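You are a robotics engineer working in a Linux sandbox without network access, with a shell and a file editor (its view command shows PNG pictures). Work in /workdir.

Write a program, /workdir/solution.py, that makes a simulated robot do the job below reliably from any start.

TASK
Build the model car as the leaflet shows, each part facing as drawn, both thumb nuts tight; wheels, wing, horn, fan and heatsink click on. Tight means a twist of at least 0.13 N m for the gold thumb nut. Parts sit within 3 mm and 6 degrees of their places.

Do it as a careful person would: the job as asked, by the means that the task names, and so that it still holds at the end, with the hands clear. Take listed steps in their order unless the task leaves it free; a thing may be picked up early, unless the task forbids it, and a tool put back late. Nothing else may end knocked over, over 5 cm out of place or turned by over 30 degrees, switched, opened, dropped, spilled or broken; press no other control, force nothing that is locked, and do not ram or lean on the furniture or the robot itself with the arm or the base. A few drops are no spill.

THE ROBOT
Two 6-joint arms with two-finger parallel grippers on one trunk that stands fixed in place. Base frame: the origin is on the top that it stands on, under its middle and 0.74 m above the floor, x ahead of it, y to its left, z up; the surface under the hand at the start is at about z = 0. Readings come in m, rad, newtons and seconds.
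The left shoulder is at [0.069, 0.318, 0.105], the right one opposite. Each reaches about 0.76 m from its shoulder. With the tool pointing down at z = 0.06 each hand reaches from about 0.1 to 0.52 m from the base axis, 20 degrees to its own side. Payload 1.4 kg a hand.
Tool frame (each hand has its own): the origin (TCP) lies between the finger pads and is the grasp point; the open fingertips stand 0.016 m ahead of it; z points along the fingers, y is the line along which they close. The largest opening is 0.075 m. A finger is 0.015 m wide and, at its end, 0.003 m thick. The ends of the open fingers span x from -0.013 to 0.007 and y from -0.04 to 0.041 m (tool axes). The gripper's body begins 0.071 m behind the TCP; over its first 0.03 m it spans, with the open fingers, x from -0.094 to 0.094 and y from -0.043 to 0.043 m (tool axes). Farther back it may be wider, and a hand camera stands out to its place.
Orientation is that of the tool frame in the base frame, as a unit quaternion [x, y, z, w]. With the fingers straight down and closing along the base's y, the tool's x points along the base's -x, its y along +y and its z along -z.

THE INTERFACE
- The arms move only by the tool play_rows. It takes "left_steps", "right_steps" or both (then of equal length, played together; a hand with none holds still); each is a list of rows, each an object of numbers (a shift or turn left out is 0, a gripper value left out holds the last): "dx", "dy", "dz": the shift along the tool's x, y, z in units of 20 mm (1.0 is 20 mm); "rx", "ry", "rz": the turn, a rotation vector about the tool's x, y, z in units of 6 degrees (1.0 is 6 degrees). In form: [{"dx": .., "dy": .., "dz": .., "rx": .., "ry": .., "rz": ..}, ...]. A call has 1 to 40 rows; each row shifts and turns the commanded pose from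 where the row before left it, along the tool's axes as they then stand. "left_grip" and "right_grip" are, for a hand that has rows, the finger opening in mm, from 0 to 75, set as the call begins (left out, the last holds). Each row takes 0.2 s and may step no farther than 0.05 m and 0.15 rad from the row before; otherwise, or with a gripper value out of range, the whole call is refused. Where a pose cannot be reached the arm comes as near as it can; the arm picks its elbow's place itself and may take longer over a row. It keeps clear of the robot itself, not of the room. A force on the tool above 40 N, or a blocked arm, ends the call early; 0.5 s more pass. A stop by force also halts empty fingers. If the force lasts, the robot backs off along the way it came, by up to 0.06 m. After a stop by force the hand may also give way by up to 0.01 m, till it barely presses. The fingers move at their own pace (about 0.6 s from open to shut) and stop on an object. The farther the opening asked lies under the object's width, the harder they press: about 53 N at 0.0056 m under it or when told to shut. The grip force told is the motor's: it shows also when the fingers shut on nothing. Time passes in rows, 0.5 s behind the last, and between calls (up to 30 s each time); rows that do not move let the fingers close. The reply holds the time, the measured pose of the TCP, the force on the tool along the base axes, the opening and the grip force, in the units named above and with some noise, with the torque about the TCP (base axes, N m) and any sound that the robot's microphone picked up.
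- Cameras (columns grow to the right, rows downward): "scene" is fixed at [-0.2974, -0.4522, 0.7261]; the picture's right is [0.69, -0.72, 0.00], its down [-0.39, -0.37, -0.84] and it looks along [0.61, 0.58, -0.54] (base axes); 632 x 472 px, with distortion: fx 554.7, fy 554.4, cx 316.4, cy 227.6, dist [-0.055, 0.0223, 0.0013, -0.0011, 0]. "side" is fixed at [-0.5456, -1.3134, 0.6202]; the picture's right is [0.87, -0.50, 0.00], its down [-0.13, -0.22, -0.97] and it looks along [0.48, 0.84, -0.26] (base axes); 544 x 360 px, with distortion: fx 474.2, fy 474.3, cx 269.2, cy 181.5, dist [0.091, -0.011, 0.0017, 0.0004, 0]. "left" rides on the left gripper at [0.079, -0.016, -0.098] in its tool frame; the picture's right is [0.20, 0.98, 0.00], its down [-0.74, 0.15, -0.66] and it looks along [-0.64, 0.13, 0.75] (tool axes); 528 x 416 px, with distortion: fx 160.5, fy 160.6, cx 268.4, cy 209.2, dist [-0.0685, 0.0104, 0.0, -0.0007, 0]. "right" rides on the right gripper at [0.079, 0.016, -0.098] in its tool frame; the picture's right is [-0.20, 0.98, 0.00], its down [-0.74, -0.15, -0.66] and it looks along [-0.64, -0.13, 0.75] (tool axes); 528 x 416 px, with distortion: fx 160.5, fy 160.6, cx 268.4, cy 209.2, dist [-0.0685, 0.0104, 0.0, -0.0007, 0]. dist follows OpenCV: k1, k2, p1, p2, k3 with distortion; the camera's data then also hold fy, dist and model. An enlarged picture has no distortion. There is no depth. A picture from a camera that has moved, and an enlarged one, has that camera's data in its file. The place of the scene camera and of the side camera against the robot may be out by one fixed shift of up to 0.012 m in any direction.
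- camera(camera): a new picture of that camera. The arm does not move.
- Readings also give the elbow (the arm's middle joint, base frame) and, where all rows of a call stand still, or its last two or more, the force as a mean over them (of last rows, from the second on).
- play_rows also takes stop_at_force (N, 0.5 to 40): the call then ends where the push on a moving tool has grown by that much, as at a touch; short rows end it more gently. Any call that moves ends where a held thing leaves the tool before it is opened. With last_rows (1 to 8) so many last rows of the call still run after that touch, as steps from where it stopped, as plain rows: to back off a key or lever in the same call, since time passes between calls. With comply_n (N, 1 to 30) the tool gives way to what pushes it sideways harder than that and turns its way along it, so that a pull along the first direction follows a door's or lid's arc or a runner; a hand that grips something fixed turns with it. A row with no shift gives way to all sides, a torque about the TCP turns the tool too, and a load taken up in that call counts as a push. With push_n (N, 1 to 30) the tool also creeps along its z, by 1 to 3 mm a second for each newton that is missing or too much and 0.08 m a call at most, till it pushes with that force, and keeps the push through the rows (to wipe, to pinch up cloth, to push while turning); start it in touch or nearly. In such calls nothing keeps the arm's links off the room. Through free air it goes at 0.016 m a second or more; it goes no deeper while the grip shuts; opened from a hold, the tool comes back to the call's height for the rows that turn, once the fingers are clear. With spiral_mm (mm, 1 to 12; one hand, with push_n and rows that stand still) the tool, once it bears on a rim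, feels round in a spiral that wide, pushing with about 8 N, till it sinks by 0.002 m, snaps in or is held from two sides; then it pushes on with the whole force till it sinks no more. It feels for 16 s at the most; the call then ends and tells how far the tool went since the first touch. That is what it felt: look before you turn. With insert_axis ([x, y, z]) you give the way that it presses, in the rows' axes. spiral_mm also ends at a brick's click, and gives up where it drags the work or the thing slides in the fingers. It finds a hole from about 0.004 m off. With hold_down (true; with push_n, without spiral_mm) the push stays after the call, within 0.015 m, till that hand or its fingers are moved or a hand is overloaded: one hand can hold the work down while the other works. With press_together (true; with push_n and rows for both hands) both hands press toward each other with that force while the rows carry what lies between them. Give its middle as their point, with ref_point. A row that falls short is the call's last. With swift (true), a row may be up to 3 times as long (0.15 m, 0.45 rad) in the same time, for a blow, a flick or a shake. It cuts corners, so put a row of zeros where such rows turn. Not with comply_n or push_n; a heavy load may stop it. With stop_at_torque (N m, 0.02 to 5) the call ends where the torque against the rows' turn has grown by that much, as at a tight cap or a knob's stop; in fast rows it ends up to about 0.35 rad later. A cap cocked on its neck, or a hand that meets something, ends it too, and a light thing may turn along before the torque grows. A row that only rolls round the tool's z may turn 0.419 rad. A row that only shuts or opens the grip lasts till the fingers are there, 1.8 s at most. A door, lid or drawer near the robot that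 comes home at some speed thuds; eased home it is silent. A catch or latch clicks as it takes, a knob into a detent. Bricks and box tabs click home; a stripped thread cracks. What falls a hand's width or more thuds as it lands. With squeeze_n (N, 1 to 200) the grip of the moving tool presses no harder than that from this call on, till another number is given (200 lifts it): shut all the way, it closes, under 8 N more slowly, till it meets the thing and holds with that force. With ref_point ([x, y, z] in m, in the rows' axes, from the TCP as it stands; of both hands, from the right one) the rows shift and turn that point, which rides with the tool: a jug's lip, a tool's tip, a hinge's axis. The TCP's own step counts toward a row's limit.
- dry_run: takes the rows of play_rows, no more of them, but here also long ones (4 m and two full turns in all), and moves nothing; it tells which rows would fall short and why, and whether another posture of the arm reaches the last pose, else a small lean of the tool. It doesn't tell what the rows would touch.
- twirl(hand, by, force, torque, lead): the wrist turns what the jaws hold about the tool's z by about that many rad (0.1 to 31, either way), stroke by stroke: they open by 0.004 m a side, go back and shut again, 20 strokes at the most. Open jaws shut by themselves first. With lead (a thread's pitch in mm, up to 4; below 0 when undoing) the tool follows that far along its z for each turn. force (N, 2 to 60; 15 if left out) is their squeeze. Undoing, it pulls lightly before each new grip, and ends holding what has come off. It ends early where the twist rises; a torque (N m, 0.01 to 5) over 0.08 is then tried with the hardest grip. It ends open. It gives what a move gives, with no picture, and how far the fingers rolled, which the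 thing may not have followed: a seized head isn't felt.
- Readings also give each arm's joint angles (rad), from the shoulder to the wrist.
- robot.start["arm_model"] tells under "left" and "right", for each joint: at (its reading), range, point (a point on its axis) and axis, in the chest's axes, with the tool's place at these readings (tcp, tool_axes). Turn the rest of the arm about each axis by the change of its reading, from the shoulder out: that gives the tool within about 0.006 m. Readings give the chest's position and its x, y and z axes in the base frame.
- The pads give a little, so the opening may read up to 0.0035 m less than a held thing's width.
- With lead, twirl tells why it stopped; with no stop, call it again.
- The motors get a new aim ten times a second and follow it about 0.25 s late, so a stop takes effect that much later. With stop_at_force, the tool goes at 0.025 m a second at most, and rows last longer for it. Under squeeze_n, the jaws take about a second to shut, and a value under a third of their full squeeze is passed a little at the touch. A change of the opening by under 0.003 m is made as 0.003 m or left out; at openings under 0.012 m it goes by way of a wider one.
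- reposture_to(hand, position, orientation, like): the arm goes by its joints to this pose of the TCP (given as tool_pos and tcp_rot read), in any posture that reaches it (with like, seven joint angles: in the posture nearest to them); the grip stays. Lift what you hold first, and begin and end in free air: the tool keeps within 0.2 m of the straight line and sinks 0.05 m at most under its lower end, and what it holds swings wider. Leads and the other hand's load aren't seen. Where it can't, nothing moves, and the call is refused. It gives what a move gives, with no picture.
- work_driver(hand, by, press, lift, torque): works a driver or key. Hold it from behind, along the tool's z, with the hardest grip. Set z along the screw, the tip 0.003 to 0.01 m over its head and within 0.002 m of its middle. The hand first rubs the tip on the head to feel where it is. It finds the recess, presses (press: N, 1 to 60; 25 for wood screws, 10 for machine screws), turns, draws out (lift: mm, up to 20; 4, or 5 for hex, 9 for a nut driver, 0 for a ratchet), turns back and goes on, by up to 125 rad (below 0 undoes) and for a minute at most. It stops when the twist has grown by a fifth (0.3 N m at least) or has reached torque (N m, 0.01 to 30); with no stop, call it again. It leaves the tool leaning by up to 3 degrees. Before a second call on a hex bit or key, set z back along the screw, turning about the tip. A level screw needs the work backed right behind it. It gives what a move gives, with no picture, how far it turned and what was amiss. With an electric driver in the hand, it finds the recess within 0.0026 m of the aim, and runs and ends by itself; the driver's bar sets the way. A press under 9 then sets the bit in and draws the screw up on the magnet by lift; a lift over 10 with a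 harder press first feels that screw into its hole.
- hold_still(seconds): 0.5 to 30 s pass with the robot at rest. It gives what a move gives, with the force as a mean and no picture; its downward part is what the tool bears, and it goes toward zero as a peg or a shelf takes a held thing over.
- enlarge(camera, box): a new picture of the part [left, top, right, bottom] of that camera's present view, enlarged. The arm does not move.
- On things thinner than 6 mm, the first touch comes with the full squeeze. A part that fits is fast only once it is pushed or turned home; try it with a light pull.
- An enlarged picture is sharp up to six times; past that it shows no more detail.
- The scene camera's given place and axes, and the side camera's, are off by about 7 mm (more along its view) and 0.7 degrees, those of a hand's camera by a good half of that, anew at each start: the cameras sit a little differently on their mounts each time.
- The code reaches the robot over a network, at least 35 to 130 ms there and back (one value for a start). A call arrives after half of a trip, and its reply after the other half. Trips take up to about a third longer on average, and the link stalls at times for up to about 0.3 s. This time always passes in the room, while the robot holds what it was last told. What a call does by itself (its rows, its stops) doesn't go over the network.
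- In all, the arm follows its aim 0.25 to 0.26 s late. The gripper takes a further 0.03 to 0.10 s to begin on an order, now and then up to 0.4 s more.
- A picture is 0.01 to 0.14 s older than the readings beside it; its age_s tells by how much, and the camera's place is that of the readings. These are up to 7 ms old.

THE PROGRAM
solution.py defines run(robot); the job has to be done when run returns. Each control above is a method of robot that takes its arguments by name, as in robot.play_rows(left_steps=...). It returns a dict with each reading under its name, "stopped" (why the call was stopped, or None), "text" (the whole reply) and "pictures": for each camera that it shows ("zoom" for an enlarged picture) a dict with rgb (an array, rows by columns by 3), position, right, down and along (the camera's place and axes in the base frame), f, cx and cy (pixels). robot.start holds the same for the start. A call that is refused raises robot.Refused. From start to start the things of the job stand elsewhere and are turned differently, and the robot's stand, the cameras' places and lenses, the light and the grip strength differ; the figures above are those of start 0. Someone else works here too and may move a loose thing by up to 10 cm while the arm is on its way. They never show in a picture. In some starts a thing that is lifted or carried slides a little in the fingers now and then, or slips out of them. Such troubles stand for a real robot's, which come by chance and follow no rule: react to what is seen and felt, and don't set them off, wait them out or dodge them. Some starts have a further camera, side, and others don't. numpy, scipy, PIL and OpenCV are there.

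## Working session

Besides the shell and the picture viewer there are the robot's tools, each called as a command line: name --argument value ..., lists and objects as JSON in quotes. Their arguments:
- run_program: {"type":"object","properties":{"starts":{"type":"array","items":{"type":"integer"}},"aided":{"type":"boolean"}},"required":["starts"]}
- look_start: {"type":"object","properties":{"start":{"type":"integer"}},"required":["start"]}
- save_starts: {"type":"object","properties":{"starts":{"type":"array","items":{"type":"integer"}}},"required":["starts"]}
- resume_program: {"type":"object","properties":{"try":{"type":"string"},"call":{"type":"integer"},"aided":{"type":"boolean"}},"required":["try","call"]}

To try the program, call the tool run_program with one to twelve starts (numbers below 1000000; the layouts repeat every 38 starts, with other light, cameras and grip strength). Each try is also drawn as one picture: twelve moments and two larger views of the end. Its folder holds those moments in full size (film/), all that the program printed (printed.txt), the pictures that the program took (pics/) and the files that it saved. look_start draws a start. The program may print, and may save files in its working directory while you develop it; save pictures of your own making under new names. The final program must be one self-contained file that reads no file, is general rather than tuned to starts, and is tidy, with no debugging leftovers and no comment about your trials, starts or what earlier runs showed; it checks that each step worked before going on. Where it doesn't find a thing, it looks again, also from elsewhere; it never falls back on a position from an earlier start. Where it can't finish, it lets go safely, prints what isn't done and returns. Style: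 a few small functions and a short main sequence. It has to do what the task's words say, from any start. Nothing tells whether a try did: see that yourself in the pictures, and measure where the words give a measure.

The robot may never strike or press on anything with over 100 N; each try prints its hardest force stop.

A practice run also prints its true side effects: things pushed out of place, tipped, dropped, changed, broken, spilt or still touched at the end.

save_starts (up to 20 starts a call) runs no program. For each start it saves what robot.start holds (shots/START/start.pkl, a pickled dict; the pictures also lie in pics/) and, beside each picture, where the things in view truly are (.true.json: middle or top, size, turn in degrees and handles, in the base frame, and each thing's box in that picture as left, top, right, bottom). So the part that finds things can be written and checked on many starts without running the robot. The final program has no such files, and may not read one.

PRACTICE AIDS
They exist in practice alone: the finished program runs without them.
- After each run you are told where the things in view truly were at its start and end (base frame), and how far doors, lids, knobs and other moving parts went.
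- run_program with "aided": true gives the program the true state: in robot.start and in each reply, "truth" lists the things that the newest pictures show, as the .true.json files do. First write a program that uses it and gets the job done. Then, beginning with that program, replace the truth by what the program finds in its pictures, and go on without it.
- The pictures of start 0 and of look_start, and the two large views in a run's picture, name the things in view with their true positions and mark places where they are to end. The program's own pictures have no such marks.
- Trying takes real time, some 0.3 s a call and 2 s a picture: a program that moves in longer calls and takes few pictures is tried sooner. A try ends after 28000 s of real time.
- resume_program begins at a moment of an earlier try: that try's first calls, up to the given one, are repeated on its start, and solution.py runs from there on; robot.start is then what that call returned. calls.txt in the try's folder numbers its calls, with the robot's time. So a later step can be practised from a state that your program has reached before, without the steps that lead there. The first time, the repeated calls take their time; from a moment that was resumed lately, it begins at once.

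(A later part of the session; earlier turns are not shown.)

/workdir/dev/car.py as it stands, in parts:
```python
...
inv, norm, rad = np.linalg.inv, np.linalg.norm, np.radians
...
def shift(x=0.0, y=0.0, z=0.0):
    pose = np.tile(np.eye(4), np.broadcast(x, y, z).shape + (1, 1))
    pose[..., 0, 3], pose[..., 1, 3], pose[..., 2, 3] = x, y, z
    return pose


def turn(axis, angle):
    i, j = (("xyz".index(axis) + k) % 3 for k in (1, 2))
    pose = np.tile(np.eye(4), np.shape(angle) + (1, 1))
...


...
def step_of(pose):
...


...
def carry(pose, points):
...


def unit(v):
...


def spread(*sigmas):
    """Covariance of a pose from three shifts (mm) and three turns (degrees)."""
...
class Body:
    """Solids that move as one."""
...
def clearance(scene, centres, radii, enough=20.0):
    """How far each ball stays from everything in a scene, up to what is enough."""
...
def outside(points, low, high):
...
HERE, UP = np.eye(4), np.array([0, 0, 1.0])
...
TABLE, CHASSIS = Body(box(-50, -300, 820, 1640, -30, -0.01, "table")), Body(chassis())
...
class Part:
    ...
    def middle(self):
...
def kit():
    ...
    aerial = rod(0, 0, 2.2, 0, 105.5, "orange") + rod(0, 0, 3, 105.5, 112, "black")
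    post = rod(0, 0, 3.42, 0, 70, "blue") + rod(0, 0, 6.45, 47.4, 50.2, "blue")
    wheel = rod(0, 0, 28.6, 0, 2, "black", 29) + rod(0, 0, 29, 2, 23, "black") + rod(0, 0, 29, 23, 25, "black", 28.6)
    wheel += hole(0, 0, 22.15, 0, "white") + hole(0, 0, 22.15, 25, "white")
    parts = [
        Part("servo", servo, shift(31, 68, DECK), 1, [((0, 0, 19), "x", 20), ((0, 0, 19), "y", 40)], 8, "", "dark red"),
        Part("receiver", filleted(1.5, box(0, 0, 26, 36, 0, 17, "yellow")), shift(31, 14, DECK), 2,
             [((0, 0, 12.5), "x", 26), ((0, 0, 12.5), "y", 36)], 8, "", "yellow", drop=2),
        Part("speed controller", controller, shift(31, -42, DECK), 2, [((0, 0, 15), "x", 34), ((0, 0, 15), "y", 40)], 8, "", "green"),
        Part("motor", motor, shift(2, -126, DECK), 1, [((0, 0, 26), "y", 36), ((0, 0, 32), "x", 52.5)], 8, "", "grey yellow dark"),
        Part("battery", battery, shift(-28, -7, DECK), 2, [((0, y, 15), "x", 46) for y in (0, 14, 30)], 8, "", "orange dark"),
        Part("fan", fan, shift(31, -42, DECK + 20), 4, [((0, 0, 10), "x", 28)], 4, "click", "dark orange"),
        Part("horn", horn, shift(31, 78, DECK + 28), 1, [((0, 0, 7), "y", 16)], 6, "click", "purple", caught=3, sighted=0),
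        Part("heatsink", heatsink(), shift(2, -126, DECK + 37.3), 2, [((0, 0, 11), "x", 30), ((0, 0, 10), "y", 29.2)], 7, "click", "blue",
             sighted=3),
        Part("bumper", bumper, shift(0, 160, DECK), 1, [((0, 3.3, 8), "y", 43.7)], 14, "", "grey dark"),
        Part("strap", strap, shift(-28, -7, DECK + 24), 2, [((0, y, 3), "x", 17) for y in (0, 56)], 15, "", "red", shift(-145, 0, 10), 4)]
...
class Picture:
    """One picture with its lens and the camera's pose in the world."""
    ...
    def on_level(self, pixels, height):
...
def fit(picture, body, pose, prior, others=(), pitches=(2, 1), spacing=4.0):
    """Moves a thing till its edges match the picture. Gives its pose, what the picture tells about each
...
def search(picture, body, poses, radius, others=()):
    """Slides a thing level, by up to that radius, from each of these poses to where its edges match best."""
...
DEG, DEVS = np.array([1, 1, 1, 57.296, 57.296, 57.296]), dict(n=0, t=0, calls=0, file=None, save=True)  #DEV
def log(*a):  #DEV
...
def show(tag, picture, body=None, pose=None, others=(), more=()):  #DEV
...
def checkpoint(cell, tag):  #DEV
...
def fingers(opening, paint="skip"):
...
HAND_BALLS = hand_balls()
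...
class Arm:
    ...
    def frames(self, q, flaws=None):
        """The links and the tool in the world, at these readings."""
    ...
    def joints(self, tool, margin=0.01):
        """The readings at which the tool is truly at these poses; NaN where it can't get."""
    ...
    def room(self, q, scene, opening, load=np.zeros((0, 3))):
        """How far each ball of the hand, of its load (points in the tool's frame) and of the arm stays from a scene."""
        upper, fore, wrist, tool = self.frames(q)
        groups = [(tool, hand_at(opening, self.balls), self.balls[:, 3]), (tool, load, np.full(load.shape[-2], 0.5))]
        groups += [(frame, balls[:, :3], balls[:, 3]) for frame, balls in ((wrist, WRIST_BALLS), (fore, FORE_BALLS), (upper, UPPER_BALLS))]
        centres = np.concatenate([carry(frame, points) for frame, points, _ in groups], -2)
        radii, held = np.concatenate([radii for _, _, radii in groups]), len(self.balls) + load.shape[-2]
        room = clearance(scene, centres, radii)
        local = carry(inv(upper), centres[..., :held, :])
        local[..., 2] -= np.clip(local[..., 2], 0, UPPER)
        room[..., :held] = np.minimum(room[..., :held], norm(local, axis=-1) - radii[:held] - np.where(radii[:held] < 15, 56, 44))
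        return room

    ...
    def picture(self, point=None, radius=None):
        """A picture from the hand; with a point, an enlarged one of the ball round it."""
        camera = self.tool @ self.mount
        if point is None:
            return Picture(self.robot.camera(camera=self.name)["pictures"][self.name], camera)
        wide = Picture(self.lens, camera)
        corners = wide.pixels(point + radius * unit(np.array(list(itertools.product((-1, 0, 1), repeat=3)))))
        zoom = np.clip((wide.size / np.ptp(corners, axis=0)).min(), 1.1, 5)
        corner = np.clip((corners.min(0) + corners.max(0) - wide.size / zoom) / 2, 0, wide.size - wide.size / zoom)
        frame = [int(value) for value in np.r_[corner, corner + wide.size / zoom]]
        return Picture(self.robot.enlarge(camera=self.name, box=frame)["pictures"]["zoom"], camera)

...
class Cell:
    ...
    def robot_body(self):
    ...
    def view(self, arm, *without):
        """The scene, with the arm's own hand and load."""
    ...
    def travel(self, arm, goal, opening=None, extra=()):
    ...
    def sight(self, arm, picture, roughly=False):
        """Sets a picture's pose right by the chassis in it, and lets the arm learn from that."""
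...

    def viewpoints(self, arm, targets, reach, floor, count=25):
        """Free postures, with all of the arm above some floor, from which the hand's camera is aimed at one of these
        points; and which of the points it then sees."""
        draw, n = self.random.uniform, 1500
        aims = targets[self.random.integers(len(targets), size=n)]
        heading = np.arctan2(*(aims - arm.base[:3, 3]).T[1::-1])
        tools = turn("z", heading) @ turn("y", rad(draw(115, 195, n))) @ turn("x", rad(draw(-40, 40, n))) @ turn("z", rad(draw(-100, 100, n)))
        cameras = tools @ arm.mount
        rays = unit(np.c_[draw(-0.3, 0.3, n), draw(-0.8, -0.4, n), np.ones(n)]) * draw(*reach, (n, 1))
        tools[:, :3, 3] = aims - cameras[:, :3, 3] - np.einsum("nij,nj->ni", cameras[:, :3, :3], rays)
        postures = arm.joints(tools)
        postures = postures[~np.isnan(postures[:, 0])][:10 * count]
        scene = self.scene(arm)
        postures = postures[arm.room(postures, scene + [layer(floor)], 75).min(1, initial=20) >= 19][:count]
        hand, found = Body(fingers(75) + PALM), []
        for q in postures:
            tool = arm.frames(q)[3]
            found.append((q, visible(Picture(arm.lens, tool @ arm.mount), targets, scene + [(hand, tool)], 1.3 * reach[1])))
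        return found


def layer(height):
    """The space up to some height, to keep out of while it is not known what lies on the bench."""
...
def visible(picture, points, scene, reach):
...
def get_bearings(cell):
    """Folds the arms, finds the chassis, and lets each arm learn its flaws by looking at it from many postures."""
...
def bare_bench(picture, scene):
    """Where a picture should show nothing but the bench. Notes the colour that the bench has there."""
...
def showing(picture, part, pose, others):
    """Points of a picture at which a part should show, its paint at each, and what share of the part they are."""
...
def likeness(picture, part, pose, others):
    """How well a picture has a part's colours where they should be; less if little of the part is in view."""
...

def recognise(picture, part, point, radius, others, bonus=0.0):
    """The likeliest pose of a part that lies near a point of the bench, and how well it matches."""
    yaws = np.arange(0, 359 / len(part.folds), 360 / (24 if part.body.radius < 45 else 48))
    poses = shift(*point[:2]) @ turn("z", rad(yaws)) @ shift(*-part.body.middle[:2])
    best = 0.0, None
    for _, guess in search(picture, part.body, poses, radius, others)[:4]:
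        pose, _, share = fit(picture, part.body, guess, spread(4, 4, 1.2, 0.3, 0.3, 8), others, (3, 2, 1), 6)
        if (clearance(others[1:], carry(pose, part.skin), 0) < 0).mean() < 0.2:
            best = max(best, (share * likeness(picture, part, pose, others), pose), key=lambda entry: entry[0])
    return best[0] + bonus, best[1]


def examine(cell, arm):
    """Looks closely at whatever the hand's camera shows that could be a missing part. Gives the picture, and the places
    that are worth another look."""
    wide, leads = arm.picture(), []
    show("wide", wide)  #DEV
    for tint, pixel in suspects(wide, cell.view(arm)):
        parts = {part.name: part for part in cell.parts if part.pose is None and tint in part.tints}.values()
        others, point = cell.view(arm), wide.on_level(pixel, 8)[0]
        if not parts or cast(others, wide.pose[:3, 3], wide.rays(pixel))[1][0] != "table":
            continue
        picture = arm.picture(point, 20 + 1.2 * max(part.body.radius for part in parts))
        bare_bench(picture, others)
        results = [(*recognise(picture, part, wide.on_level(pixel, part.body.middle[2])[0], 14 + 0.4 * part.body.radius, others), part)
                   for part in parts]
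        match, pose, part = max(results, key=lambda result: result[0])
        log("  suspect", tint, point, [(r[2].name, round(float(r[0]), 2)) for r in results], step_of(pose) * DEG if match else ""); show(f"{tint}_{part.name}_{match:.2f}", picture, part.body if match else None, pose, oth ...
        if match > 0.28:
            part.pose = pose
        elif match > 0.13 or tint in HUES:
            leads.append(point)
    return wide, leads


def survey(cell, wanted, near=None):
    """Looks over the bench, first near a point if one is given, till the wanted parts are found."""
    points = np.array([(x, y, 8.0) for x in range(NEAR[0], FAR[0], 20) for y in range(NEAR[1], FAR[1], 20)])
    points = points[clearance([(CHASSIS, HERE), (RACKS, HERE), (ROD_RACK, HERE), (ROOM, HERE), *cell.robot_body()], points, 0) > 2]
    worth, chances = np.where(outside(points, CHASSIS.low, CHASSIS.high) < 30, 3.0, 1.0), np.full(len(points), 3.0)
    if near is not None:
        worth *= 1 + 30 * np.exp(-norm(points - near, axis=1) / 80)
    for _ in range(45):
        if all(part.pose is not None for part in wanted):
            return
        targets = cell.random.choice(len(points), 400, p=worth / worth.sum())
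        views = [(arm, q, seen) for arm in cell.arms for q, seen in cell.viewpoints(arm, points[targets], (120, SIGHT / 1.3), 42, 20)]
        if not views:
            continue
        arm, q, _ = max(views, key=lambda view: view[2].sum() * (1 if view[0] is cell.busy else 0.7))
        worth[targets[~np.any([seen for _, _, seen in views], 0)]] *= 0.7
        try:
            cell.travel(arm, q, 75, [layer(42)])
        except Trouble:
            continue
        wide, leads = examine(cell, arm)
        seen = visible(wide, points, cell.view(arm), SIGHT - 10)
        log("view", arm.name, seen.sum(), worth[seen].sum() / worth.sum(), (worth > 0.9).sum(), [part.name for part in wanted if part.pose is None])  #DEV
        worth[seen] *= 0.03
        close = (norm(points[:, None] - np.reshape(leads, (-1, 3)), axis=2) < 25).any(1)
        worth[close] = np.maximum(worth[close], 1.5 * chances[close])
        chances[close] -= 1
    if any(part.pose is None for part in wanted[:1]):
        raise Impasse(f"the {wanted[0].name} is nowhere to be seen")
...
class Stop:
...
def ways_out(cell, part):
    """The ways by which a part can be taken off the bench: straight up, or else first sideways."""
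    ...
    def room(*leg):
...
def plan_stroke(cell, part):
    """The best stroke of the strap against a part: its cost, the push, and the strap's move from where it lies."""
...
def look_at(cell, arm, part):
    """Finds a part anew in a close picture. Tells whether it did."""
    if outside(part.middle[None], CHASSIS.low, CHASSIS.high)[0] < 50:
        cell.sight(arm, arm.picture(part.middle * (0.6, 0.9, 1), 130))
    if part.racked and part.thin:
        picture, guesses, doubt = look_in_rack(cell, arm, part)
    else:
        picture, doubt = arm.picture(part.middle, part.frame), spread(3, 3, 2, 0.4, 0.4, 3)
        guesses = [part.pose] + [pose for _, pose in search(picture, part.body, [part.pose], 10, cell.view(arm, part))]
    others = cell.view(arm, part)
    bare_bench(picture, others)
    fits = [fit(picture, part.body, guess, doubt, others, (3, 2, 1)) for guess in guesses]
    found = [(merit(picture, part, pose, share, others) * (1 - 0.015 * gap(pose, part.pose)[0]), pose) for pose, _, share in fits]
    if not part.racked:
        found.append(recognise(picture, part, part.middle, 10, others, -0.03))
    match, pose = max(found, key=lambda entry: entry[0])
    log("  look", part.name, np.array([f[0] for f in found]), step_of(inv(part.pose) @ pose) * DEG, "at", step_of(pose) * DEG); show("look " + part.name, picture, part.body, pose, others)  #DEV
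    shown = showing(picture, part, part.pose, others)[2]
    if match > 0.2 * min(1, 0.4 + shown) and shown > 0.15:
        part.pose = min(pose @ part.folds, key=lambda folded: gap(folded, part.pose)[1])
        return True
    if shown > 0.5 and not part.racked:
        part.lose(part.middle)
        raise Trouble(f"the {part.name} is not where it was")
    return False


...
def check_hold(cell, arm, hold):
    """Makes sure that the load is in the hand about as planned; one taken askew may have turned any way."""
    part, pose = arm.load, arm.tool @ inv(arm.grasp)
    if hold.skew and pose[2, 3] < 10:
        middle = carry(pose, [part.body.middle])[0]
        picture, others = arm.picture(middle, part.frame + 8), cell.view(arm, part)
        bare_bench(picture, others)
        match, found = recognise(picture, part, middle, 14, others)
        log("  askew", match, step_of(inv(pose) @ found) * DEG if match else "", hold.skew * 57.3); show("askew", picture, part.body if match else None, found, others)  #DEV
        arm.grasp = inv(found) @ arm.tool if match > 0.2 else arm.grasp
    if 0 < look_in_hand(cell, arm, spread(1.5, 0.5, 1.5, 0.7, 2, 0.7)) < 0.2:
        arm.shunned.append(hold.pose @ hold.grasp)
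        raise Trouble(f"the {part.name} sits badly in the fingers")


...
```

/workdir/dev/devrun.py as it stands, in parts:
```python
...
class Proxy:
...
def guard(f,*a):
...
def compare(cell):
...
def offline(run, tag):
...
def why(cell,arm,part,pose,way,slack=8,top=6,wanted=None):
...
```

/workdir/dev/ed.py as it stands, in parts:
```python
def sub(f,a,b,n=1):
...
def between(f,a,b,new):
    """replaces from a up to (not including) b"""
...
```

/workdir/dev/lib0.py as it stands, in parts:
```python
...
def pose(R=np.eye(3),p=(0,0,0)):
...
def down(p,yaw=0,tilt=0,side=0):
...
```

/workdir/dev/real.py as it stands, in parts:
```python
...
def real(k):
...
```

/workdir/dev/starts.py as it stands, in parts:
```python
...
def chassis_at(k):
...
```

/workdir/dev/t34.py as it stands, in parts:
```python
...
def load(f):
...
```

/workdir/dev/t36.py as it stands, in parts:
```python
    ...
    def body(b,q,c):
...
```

View /tmp/a.png

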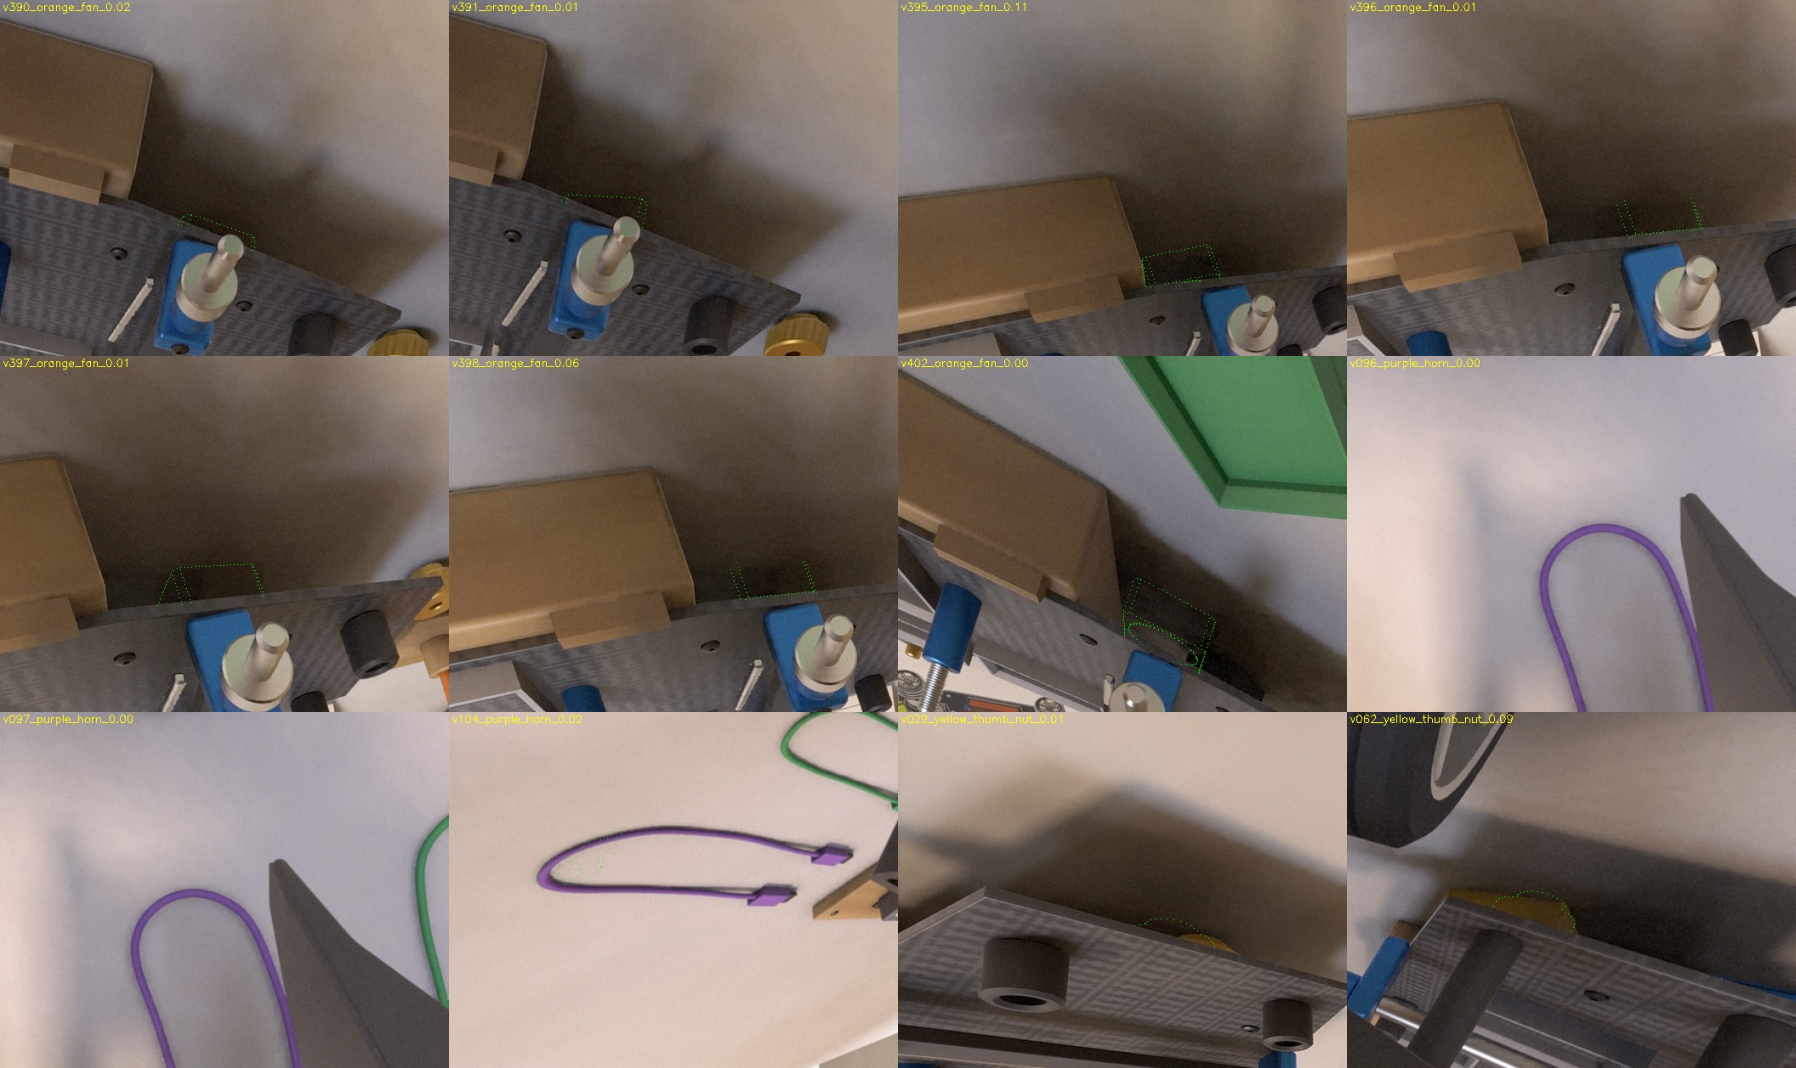

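```bash
cd /workdir/dev; export OMP_NUM_THREADS=1; cat > t40.py <<'E'
# strokes for a nut on a grid under the deck, on a clear bench
from real import *
import time
car.log=lambda *a:None
for k in map(int,sys.argv[1:]):
    cell=real(k); p=cell.parts[10]; out=[]; t=time.time()
    for o in cell.parts:
        if o.slot is None: o.pose=None
    for y in (-170,-135,-100,100,140):
        for x in (-30,30):
            p.pose=shift(x,y); r=plan_stroke(cell,p)
            out.append(f'{r[0]:.0f}:{r[1][0]:.0f},{r[1][1]:.0f}' if len(r)>1 else '-')
    print(k,chassis_at(k),*out,round(time.time()-t),flush=True)
E
(python3 t40.py 0 1 3 5 6 > /tmp/r0.txt & python3 t40.py 8 12 26 27 33 > /tmp/r1.txt; wait); cat /tmp/r0.txt /tmp/r1.txt; python3 - <<'E'
from devrun import *
cell=offline('047_start178','trouble'); p=cell.parts[12]; print(p.pose[:3,3],[len(a.shunned) for a in cell.arms])
for a in cell.arms:
    why(cell,a,p,p.seat,np.outer([0,22],UP),5,3,p.final); why(cell,a,p,p.pose,[0*UP,38*UP],8,3)
print(ways_out(cell,p))
E
```

```text
0 [390. 230.] 17:-26,-97 44:-135,36 21:-100,0 40:-135,36 29:-97,-26 46:-140,0 30:-87,50 45:-140,0 17:-100,0 24:69,40 22
1 [390.  30.] 17:-26,-97 37:42,-42 21:-60,-104 40:-135,36 29:-97,-26 46:-140,0 27:-104,60 46:-140,0 15:-100,0 30:69,40 25
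3 [390. -70.] 17:-26,-97 34:52,-30 22:-31,-116 36:57,-57 27:-97,-26 36:-140,0 27:-116,31 46:-140,0 16:-100,0 26:-31,116 17
5 [390. 330.] 16:-116,31 35:52,-30 21:-100,0 39:57,-57 29:-97,-26 37:-140,0 27:-116,31 46:-140,0 17:-100,0 33:69,40 19
6 [390. 130.] 17:-26,-97 42:16,-58 21:-100,0 40:-135,36 29:-97,-26 46:-140,0 31:-87,50 45:-140,0 18:-69,40 22:69,40 19
8 [390. 380.] 16:-97,-26 31:52,-30 25:-77,21 35:57,-57 31:-80,0 36:-140,0 37:-100,0 - 17:-100,0 37:-140,0 32
12 [290. 380.] 28:-0,-80 33:52,-30 31:121,-70 49:77,-21 54:-97,-26 60:-140,0 27:-116,31 47:-140,0 16:0,100 21:69,40 32
26 [290. 330.] 23:-26,-97 41:58,-16 34:-0,-120 45:77,-21 48:-97,-26 56:-140,0 29:-104,60 58:-120,0 17:26,97 21:69,40 33
27 [340. 330.] 16:-97,-26 31:52,-30 26:-31,-116 34:57,-57 40:-80,0 44:-140,0 27:-104,60 47:-140,0 15:-100,0 21:69,40 20
33 [340. -20.] 19:-26,-97 37:42,-42 24:-31,-116 47:40,-69 28:-97,-26 42:-140,0 27:-116,31 46:-140,0 16:-100,0 27:77,21 21
[ -37.39 -281.91    0.  ] [0, 0]
left reachable at 0: 79 all way: 71 of 138
  room 17.0 tilt 66.0 step 0 ball 58 [-83. -32. -74.] SELF [-68.   2. 122.  50. -65. -43.] own 1.8
  room 17.0 tilt 66.0 step 0 ball 58 [-83. -32. -74.] SELF [-68.   2. 123.  49. -65. -42.] own 1.9
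  room 17.0 tilt 58.0 step 0 ball 58 [-83. -32. -74.] SELF [-64.   9. 110.  65. -56. -50.] own 1.9
left reachable at 0: 49 all way: 44 of 138
  room 10.0 tilt 0.0 step 0 ball 1 finger TABLE [-56.  32.  86.  62.   1. -39.] own 3.8
  room 9.3 tilt 12.0 step 0 ball 5 finger TABLE [-59.  23.  99.  50.  -7. -42.] own 3.8
  room 8.8 tilt 24.0 step 0 ball 5 finger TABLE [-64.  15. 110.  38. -16. -45.] own 3.8
right reachable at 0: 46 all way: 44 of 138
  room 17.0 tilt 66.0 step 0 ball 58 [-83. -32. -74.] SELF [ 73.  10. 119.  -1.  46.  71.] own 1.8
  room 17.0 tilt 66.0 step 0 ball 58 [-83. -32. -74.] SELF [ 73.  11. 118.  -2.  46.  71.] own 1.9
  room 17.0 tilt 58.0 step 0 ball 58 [-83. -32. -74.] SELF [ 68.   8. 116.   6.  31.  70.] own 1.9
right reachable at 0: 83 all way: 75 of 138
  room 9.9 tilt 0.0 step 0 ball 0 finger TABLE [ 49.  20. 104.  57.  -2.  66.] own 3.8
  room 9.9 tilt 0.0 step 0 ball 5 finger TABLE [ 64.  14. 111.  55.  -2. -99.] own 3.8
  room 9.3 tilt 12.0 step 0 ball 5 finger TABLE [  58.   16.  107.   60.  -14. -106.] own 3.7
[[array([0., 0., 0.]), array([ 0.,  0., 38.])]]
```

```bash
cd /workdir/dev; export OMP_NUM_THREADS=1; cat > t41.py <<'E'
from devrun import *
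import glob,re
DEVS['save']=False
def recs(d):
    f=open(d+'/trace.pkl','rb')
    while True:
        try: yield pickle.load(f)
        except Exception: return
for d in sorted(glob.glob('/workdir/runs/04[4-7]_*')):
    try: L=[l for l in open(d+'/log.txt') if "meet the robot" in l]
    except Exception: continue
    if not L or not glob.glob(d+'/ck*survey.pkl'): continue
    calls={int(re.match(r'\[(\d+)',l)[1]) for l in L}; cell=pickle.load(open(glob.glob(d+'/ck*survey.pkl')[0],'rb')); last=None
    for r in recs(d):
        if r['call'] in calls and (last is None or norm(r['q']-last)>.15):
            a=cell.arms[r['arm']=='right']; q=last=r['q']; s=a.room(q,[],20); t=a.room(q,cell.robot_body()[:1],20); f=a.room(q,cell.robot_body()[1:],20)[:-7]
            cam=(a.frames(q)[3]@a.mount)[:3,3]-a.base[:3,3]
            print(d[-12:],r['call'],r['arm'],np.degrees(q).round(),'self',s.min().round(),s.argmin(),'trunk',t.min().round(),t.argmin(),'foot',f.min().round(),f.argmin(),'tcp',(a.frames(q)[3][:3,3]-cell.mounts[:3,3]).round())
print(len(HAND_BALLS))
E
python3 t41.py
```

```text
044_start100 483 left [-49. -29. 130.  83.  -1. -21.] self -7.0 10 trunk -7.0 10 foot -7.0 10 tcp [110. 230. 111.]
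044_start100 484 left [-54. -30. 132.  84.  -4. -33.] self -17.0 16 trunk -17.0 16 foot -17.0 16 tcp [101. 236. 104.]
044_start101 93 left [ 24. -18. 127.  84.  -0.  36.] self 20.0 0 trunk 20.0 0 foot 20.0 0 tcp [143. 371. 104.]
044_start101 94 left [ 68. -25. 127.  86.  -8. -42.] self 16.0 10 trunk 16.0 10 foot 16.0 10 tcp [ 98. 401. 114.]
044_start101 125 left [ 42. -30. 133.  78.  -4.  36.] self 17.0 72 trunk 17.0 72 foot 17.0 72 tcp [110. 404.  97.]
044_start101 133 left [ 30. -43. 129.  82.  -5.  35.] self 20.0 0 trunk 20.0 0 foot 20.0 0 tcp [121. 387. 135.]
044_start101 158 left [ 50. -27. 132.  81.  10.  40.] self 9.0 72 trunk 9.0 72 foot 9.0 72 tcp [119. 382.  95.]
044_start101 196 left [ 75. -39. 128.  84.   4. -18.] self 16.0 10 trunk 16.0 10 foot 16.0 10 tcp [102. 391. 136.]
044_start101 203 left [ 29. -31. 126.  87.  15.  59.] self 20.0 0 trunk 20.0 0 foot 20.0 0 tcp [152. 352. 125.]
044_start109 213 right [-10. -44. 157.  55. -38. -75.] self -1.0 69 trunk -1.0 69 foot -1.0 69 tcp [ 192. -254.   18.]
045_start114 453 left [ 58.  -6. 130.  76.  -7. -29.] self 9.0 16 trunk 9.0 16 foot 9.0 16 tcp [135. 384.  73.]
047_start159 461 right [  7. -38. 144.  44. -22. -32.] self 5.0 72 trunk 5.0 72 foot 5.0 72 tcp [ 247. -236.   80.]
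047_start188 213 right [  5. -28. 144.  46. -13. -30.] self 7.0 72 trunk 7.0 72 foot 7.0 72 tcp [ 240. -267.   49.]
75
```

```bash
cd /workdir/dev; export OMP_NUM_THREADS=1; cp -r src src_047; cat ed.py; cat > t42.py <<'E'
from real import *
import time
car.log=lambda *a:None
def vp(self, arm, targets, reach, floor, count, n, ceiling, lo):
        draw = self.random.uniform
        aims = targets[self.random.integers(len(targets), size=n)]
        heading = np.arctan2(*(aims - arm.base[:3, 3]).T[1::-1])
        tools = turn("z", heading) @ turn("y", rad(draw(lo, 195, n))) @ turn("x", rad(draw(-40, 40, n))) @ turn("z", rad(draw(-100, 100, n)))
        cameras = tools @ arm.mount
        rays = unit(np.c_[draw(-0.3, 0.3, n), draw(-0.8, -0.4, n), np.ones(n)]) * draw(*reach, (n, 1))
        tools[:, :3, 3] = aims - cameras[:, :3, 3] - np.einsum("nij,nj->ni", cameras[:, :3, :3], rays)
        tools=tools[(tools@arm.mount)[:,2,3]<ceiling]
        postures = arm.joints(tools)
        postures = postures[~np.isnan(postures[:, 0])][:10 * count]; m=len(postures)
        scene = self.scene(arm)
        postures = postures[arm.room(postures, scene + [layer(floor)], 75).min(1, initial=20) >= 19][:count] if m else postures
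        hand, found = Body(fingers(75) + PALM), []
        for q in postures:
            tool = arm.frames(q)[3]
            found.append((q, visible(Picture(arm.lens, tool @ arm.mount), targets, scene + [(hand, tool)], 1.3 * reach[1])))
        return found,len(tools),m
for k in map(int,sys.argv[1:]):
    cell=real(k); out=[]; t=time.time()
    for end in (1,-1):
        places = np.array([(x, end * y, 12.0) for x in (-45, -15, 15, 45) for y in range(102, 200, 28)])
        R=[(a,vp(cell,a,places,(130,330),7,60,20000,85,110)) for a in cell.arms]
        V=[(s.sum(),a,q) for a,r in R for q,s in r[0]]
        if V:
            s,a,q=max(V,key=lambda v:v[0]); out.append(f'{[(len(r[0]),r[1],r[2]) for a,r in R]} best {s} cam {(a.frames(q)[3]@a.mount)[:3,3].round()}')
        else: out.append('none')
    print(k,chassis_at(k),*out,round(time.time()-t,1),flush=True)
E
python3 t42.py 4 7 19 5 35 8 10 12 26 27 33
```

```text
def sub(f,a,b,n=1):
    import glob
    f=glob.glob('/workdir/dev/src/'+f+'*')[0]
    s=open(f).read(); assert s.count(a)>=1,(f,a); assert n==0 or s.count(a)==1,('many',f,a); open(f,'w').write(s.replace(a,b))
def between(f,a,b,new):
    """replaces from a up to (not including) b"""
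    import glob
    f=glob.glob('/workdir/dev/src/'+f+'*')[0]
    s=open(f).read(); i=s.index(a); j=len(s) if b is None else s.index(b,i+1); open(f,'w').write(s[:i]+new+s[j:])
4 [390. 230.] [(60, 2305, 600), (44, 2410, 600)] best 16 cam [-231.  188.   55.] [(60, 2366, 600), (60, 2371, 600)] best 15 cam [-206. -156.   59.] 0.7
7 [390.  30.] [(60, 2323, 600), (56, 2424, 600)] best 14 cam [-109.  303.   55.] [(57, 2390, 600), (60, 2399, 600)] best 15 cam [-233.  -89.   53.] 0.8
19 [390. -70.] [(60, 2303, 600), (60, 2427, 600)] best 16 cam [-105.  391.   57.] [(48, 2371, 600), (60, 2397, 600)] best 16 cam [-290. -104.   72.] 0.7
5 [390. 330.] [(60, 2312, 600), (18, 2417, 384)] best 16 cam [-239.  192.   56.] [(60, 2379, 600), (60, 2388, 600)] best 13 cam [  15. -418.   68.] 0.7
35 [390. 130.] [(60, 2345, 600), (48, 2440, 600)] best 16 cam [-211.  249.   54.] [(60, 2404, 600), (60, 2407, 600)] best 16 cam [-217. -192.   57.] 0.7
8 [390. 380.] [(60, 2316, 600), (11, 2425, 168)] best 15 cam [-228.  114.   55.] [(60, 2382, 600), (60, 2402, 600)] best 16 cam [ -70. -434.   51.] 0.6
10 [390. 430.] [(60, 2314, 600), (3, 2417, 43)] best 12 cam [-230.   59.   63.] [(60, 2379, 600), (60, 2395, 600)] best 16 cam [ -58. -437.   51.] 0.6
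12 [290. 380.] [(60, 2349, 600), (4, 2445, 308)] best 16 cam [-215.   76.   54.] [(14, 2408, 600), (36, 2415, 600)] best 11 cam [-173. -392.   56.] 0.5
26 [290. 330.] [(57, 2344, 600), (5, 2414, 600)] best 14 cam [-236.  150.   55.] [(27, 2404, 600), (27, 2388, 600)] best 16 cam [-207. -161.   59.] 0.6
27 [340. 330.] [(60, 2319, 600), (13, 2414, 521)] best 16 cam [-229.  118.   55.] [(48, 2381, 600), (60, 2381, 600)] best 16 cam [-204. -263.   58.] 0.7
33 [340. -20.] [(60, 2322, 600), (49, 2424, 600)] best 15 cam [-80. 314.  55.] [(37, 2381, 600), (52, 2391, 600)] best 14 cam [-105. -358.   61.] 0.7
```

```bash
cd /workdir; for d in runs/04[67]_*; do n=$(awk '/CMP/{exit} /\] view /{c++} END{print c}' $d/log.txt); echo "$(basename $d) $n $(awk '/CMP/{exit} /\] view /{c++; if(c==10||c==14||c==18){sub(/.*\] view [a-z]* [0-9]* [0-9.]* /,""); printf "| %s ", $0}}' $d/log.txt | sed "s/'//g; s/speed controller/esc/g; s/thumb //g")"; done | cut -c5-170
```

```text
start134 18 | 214 [nut] | 102 [nut] | 22 [] 
start135 9 
start136 10 | 159 [] 
start137 8 
start138 18 | 181 [esc, horn] | 38 [horn] | 11 [] 
start139 14 | 150 [fan] | 62 [] 
start140 22 | 168 [esc, horn] | 51 [horn] | 7 [horn] 
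start141 7 
start142 6 
start143 8 
start144 8 
start145 16 | 221 [receiver, nut] | 45 [nut] 
start156 45 | 220 [receiver, nut] | 38 [receiver, nut] | 10 [receiver, nut] 
start157 44 | 134 [nut] | 27 [nut] | 19 [nut] 
start159 35 | 244 [heatsink] | 93 [heatsink] | 20 [heatsink] 
start162 11 | 245 [bumper] 
start164 45 | 216 [fan] | 64 [fan] | 16 [fan] 
start166 45 | 127 [horn] | 28 [horn] | 6 [horn] 
start167 6 
start176 8 
start178 34 | 197 [horn] | 44 [horn] | 23 [horn] 
start182 45 | 209 [heatsink] | 87 [heatsink] | 25 [heatsink] 
start187 45 | 239 [horn] | 73 [horn] | 12 [horn] 
start188 9 
```

```bash
cd /workdir/dev; export OMP_NUM_THREADS=1; python3 - <<'E'
from ed import *
between('60','    def viewpoints(','        heading =','''    def viewpoints(self, arm, targets, reach, floor, count=25, ceiling=np.inf):
        """Free postures, with all of the arm above some floor and its camera under some ceiling, from which the camera is
        aimed at one of these points; and which of the points it then sees."""
        draw, n = self.random.uniform, 1500 if np.isinf(ceiling) else 15000
        aims = targets[self.random.integers(len(targets), size=n)]
''')
sub('60','        postures = arm.joints(tools)\n        postures = postures[~np.isnan(postures[:, 0])][:10 * count]','        postures = arm.joints(tools[(tools @ arm.mount)[:, 2, 3] < ceiling])\n        postures = postures[~np.isnan(postures[:, 0])][:10 * count]')
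between('70','def recognise(','def examine(','''def recognise(picture, part, points, radius, others):
    """The likeliest pose of a part that lies near one of these points of the bench, and how well it matches."""
    yaws = np.arange(0, 359 / len(part.folds), 360 / (24 if part.body.radius < 45 else 48))
    turns = turn("z", rad(yaws)) @ shift(*-part.body.middle[:2])
    guesses = [guess for point in points for guess in search(picture, part.body, shift(*point[:2]) @ turns, radius, others)]
    best = 0.0, None
    for _, guess in sorted(guesses, key=lambda entry: -entry[0])[:3 + len(points)]:
        pose, _, share = fit(picture, part.body, guess, spread(4, 4, 1.2, 0.3, 0.3, 8), others, (3, 2, 1), 6)
        if (clearance(others[1:], carry(pose, part.skin) + (0, 0, 1 - pose[2, 3]), 0) < 0).mean() < 0.2:
            best = max(best, (share * likeness(picture, part, pose, others), pose), key=lambda entry: entry[0])
    return best


''')
sub('70','def examine(cell, arm):','def examine(cell, arm, least_shown):')
sub('70','recognise(picture, part, wide.on_level(pixel, part.body.middle[2])[0], 14','recognise(picture, part, wide.on_level(pixel, part.body.middle[2]), 14')
sub('70','        if match > 0.28:\n','        if match > 0.28 and showing(picture, part, pose, others)[2] > least_shown:\n')
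sub('70','def survey(cell','''def peek(cell, end):
    """Looks under one end of the deck from low down. The shade there hides colours, so every place is tried."""
    places = np.array([(x, end * y, 12.0) for x in (-45, -15, 15, 45) for y in range(102, 200, 28)])
    missing = [part for part in cell.parts if part.pose is None]
    floor = max((part.body.high[2] for part in missing), default=0) - 10
    views = [(arm, *view) for arm in cell.arms if missing for view in cell.viewpoints(arm, places, (130, 300), floor, 20, floor + 70)]
    if not views:
        return
    arm, q, _ = max(views, key=lambda view: view[2].sum())
    cell.travel(arm, q, 75, [layer(floor)])
    picture = arm.picture(places.mean(0), 85)
    cell.sight(arm, picture)
    bare_bench(picture, cell.view(arm))
    show("peek", picture, CHASSIS, HERE, [entry for entry in cell.view(arm) if entry[0] is not CHASSIS])  #DEV
    while missing:
        others = cell.view(arm)
        match, pose, part = max(((*recognise(picture, part, places, 18, others), part) for part in missing), key=lambda result: result[0])
        log("  peek", end, arm.name, picture.pose[:3, 3], part.name, match, step_of(pose) * DEG if match else ""); show(f"peek_{part.name}_{match:.2f}", picture, part.body if match else None, pose, others)  #DEV
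        if match < 0.28 or showing(picture, part, pose, others)[2] < 0.5:
            break
        part.pose = pose
        missing.remove(part)


def survey(cell''')
sub('70','''    for _ in range(45):
        if all(''','''    for count in range(45):
        for end in (1, -1) if count % 8 == 2 and (count > 2 or near is not None and outside(near[None], CHASSIS.low, CHASSIS.high)[0] < 40) else ():
            with suppress(Trouble):
                peek(cell, end if near is None else end * np.sign(near[1]))
        if all(''')
sub('70','wide, leads = examine(cell, arm)','wide, leads = examine(cell, arm, 0.55 - count / 70)')
sub('90','''        found.append(recognise(picture, part, part.middle, 10, others, -0.03))''','''        match, pose = recognise(picture, part, [part.middle], 10, others)
        found.append((match - 0.03, pose))''')
sub('90','recognise(picture, part, middle, 14, others)','recognise(picture, part, [middle], 14, others)')
sub('50','zoom = np.clip((wide.size / np.ptp(corners, axis=0)).min(), 1.1, 5)','zoom = np.clip((wide.size / (np.ptp(corners, axis=0) + 1)).min(), 1.1, 5)')
sub('50','np.where(radii[:held] < 15, 56, 44))','np.select([radii[:held] < 15, radii[:held] == 22], [56, 53], 44))')
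E
grep -n "def outside" -A4 src/10*; cat >> devrun.py <<'E'
def peeks(robot):
    cell=Cell(Proxy(robot)); get_bearings(cell); checkpoint(cell,'bearings')
    try: survey(cell,cell.parts)
    except Trouble as t: log('TROUBLE',t)
    compare(cell); checkpoint(cell,'survey')
    keep={p:p.pose for p in cell.parts}
    for k in range(2):
      for end in 1,-1:
        for p in cell.parts:
            if p.slot is None and p.pose is not None and outside(p.middle[None],CHASSIS.low,CHASSIS.high)[0]<25 and abs(p.middle[0])<70 and p.body.high[2]<26: p.pose=None
        if cell.parts[5].pose is not None and abs(cell.parts[5].pose[:2,3]).max()>330: cell.parts[5].pose=None
        guard(peek,cell,end)
        for p in cell.parts: p.pose=keep[p]
    log('END')
E
cd ..; dev/full; sed -i 's/guard(full/guard(peeks/' solution.py; python3 dev/lint.py | grep -v "^unused "; cat solution.py
```

```text
212:def outside(points, low, high):
213-    excess = points - np.clip(points, low, high)
214-    return np.sqrt(np.einsum("ij,ij->i", excess, excess))
215-
216-
import sys; sys.path.insert(0,'/tmp/frozen/043814')
from devrun import *
def run(robot): guard(peeks,robot)
```

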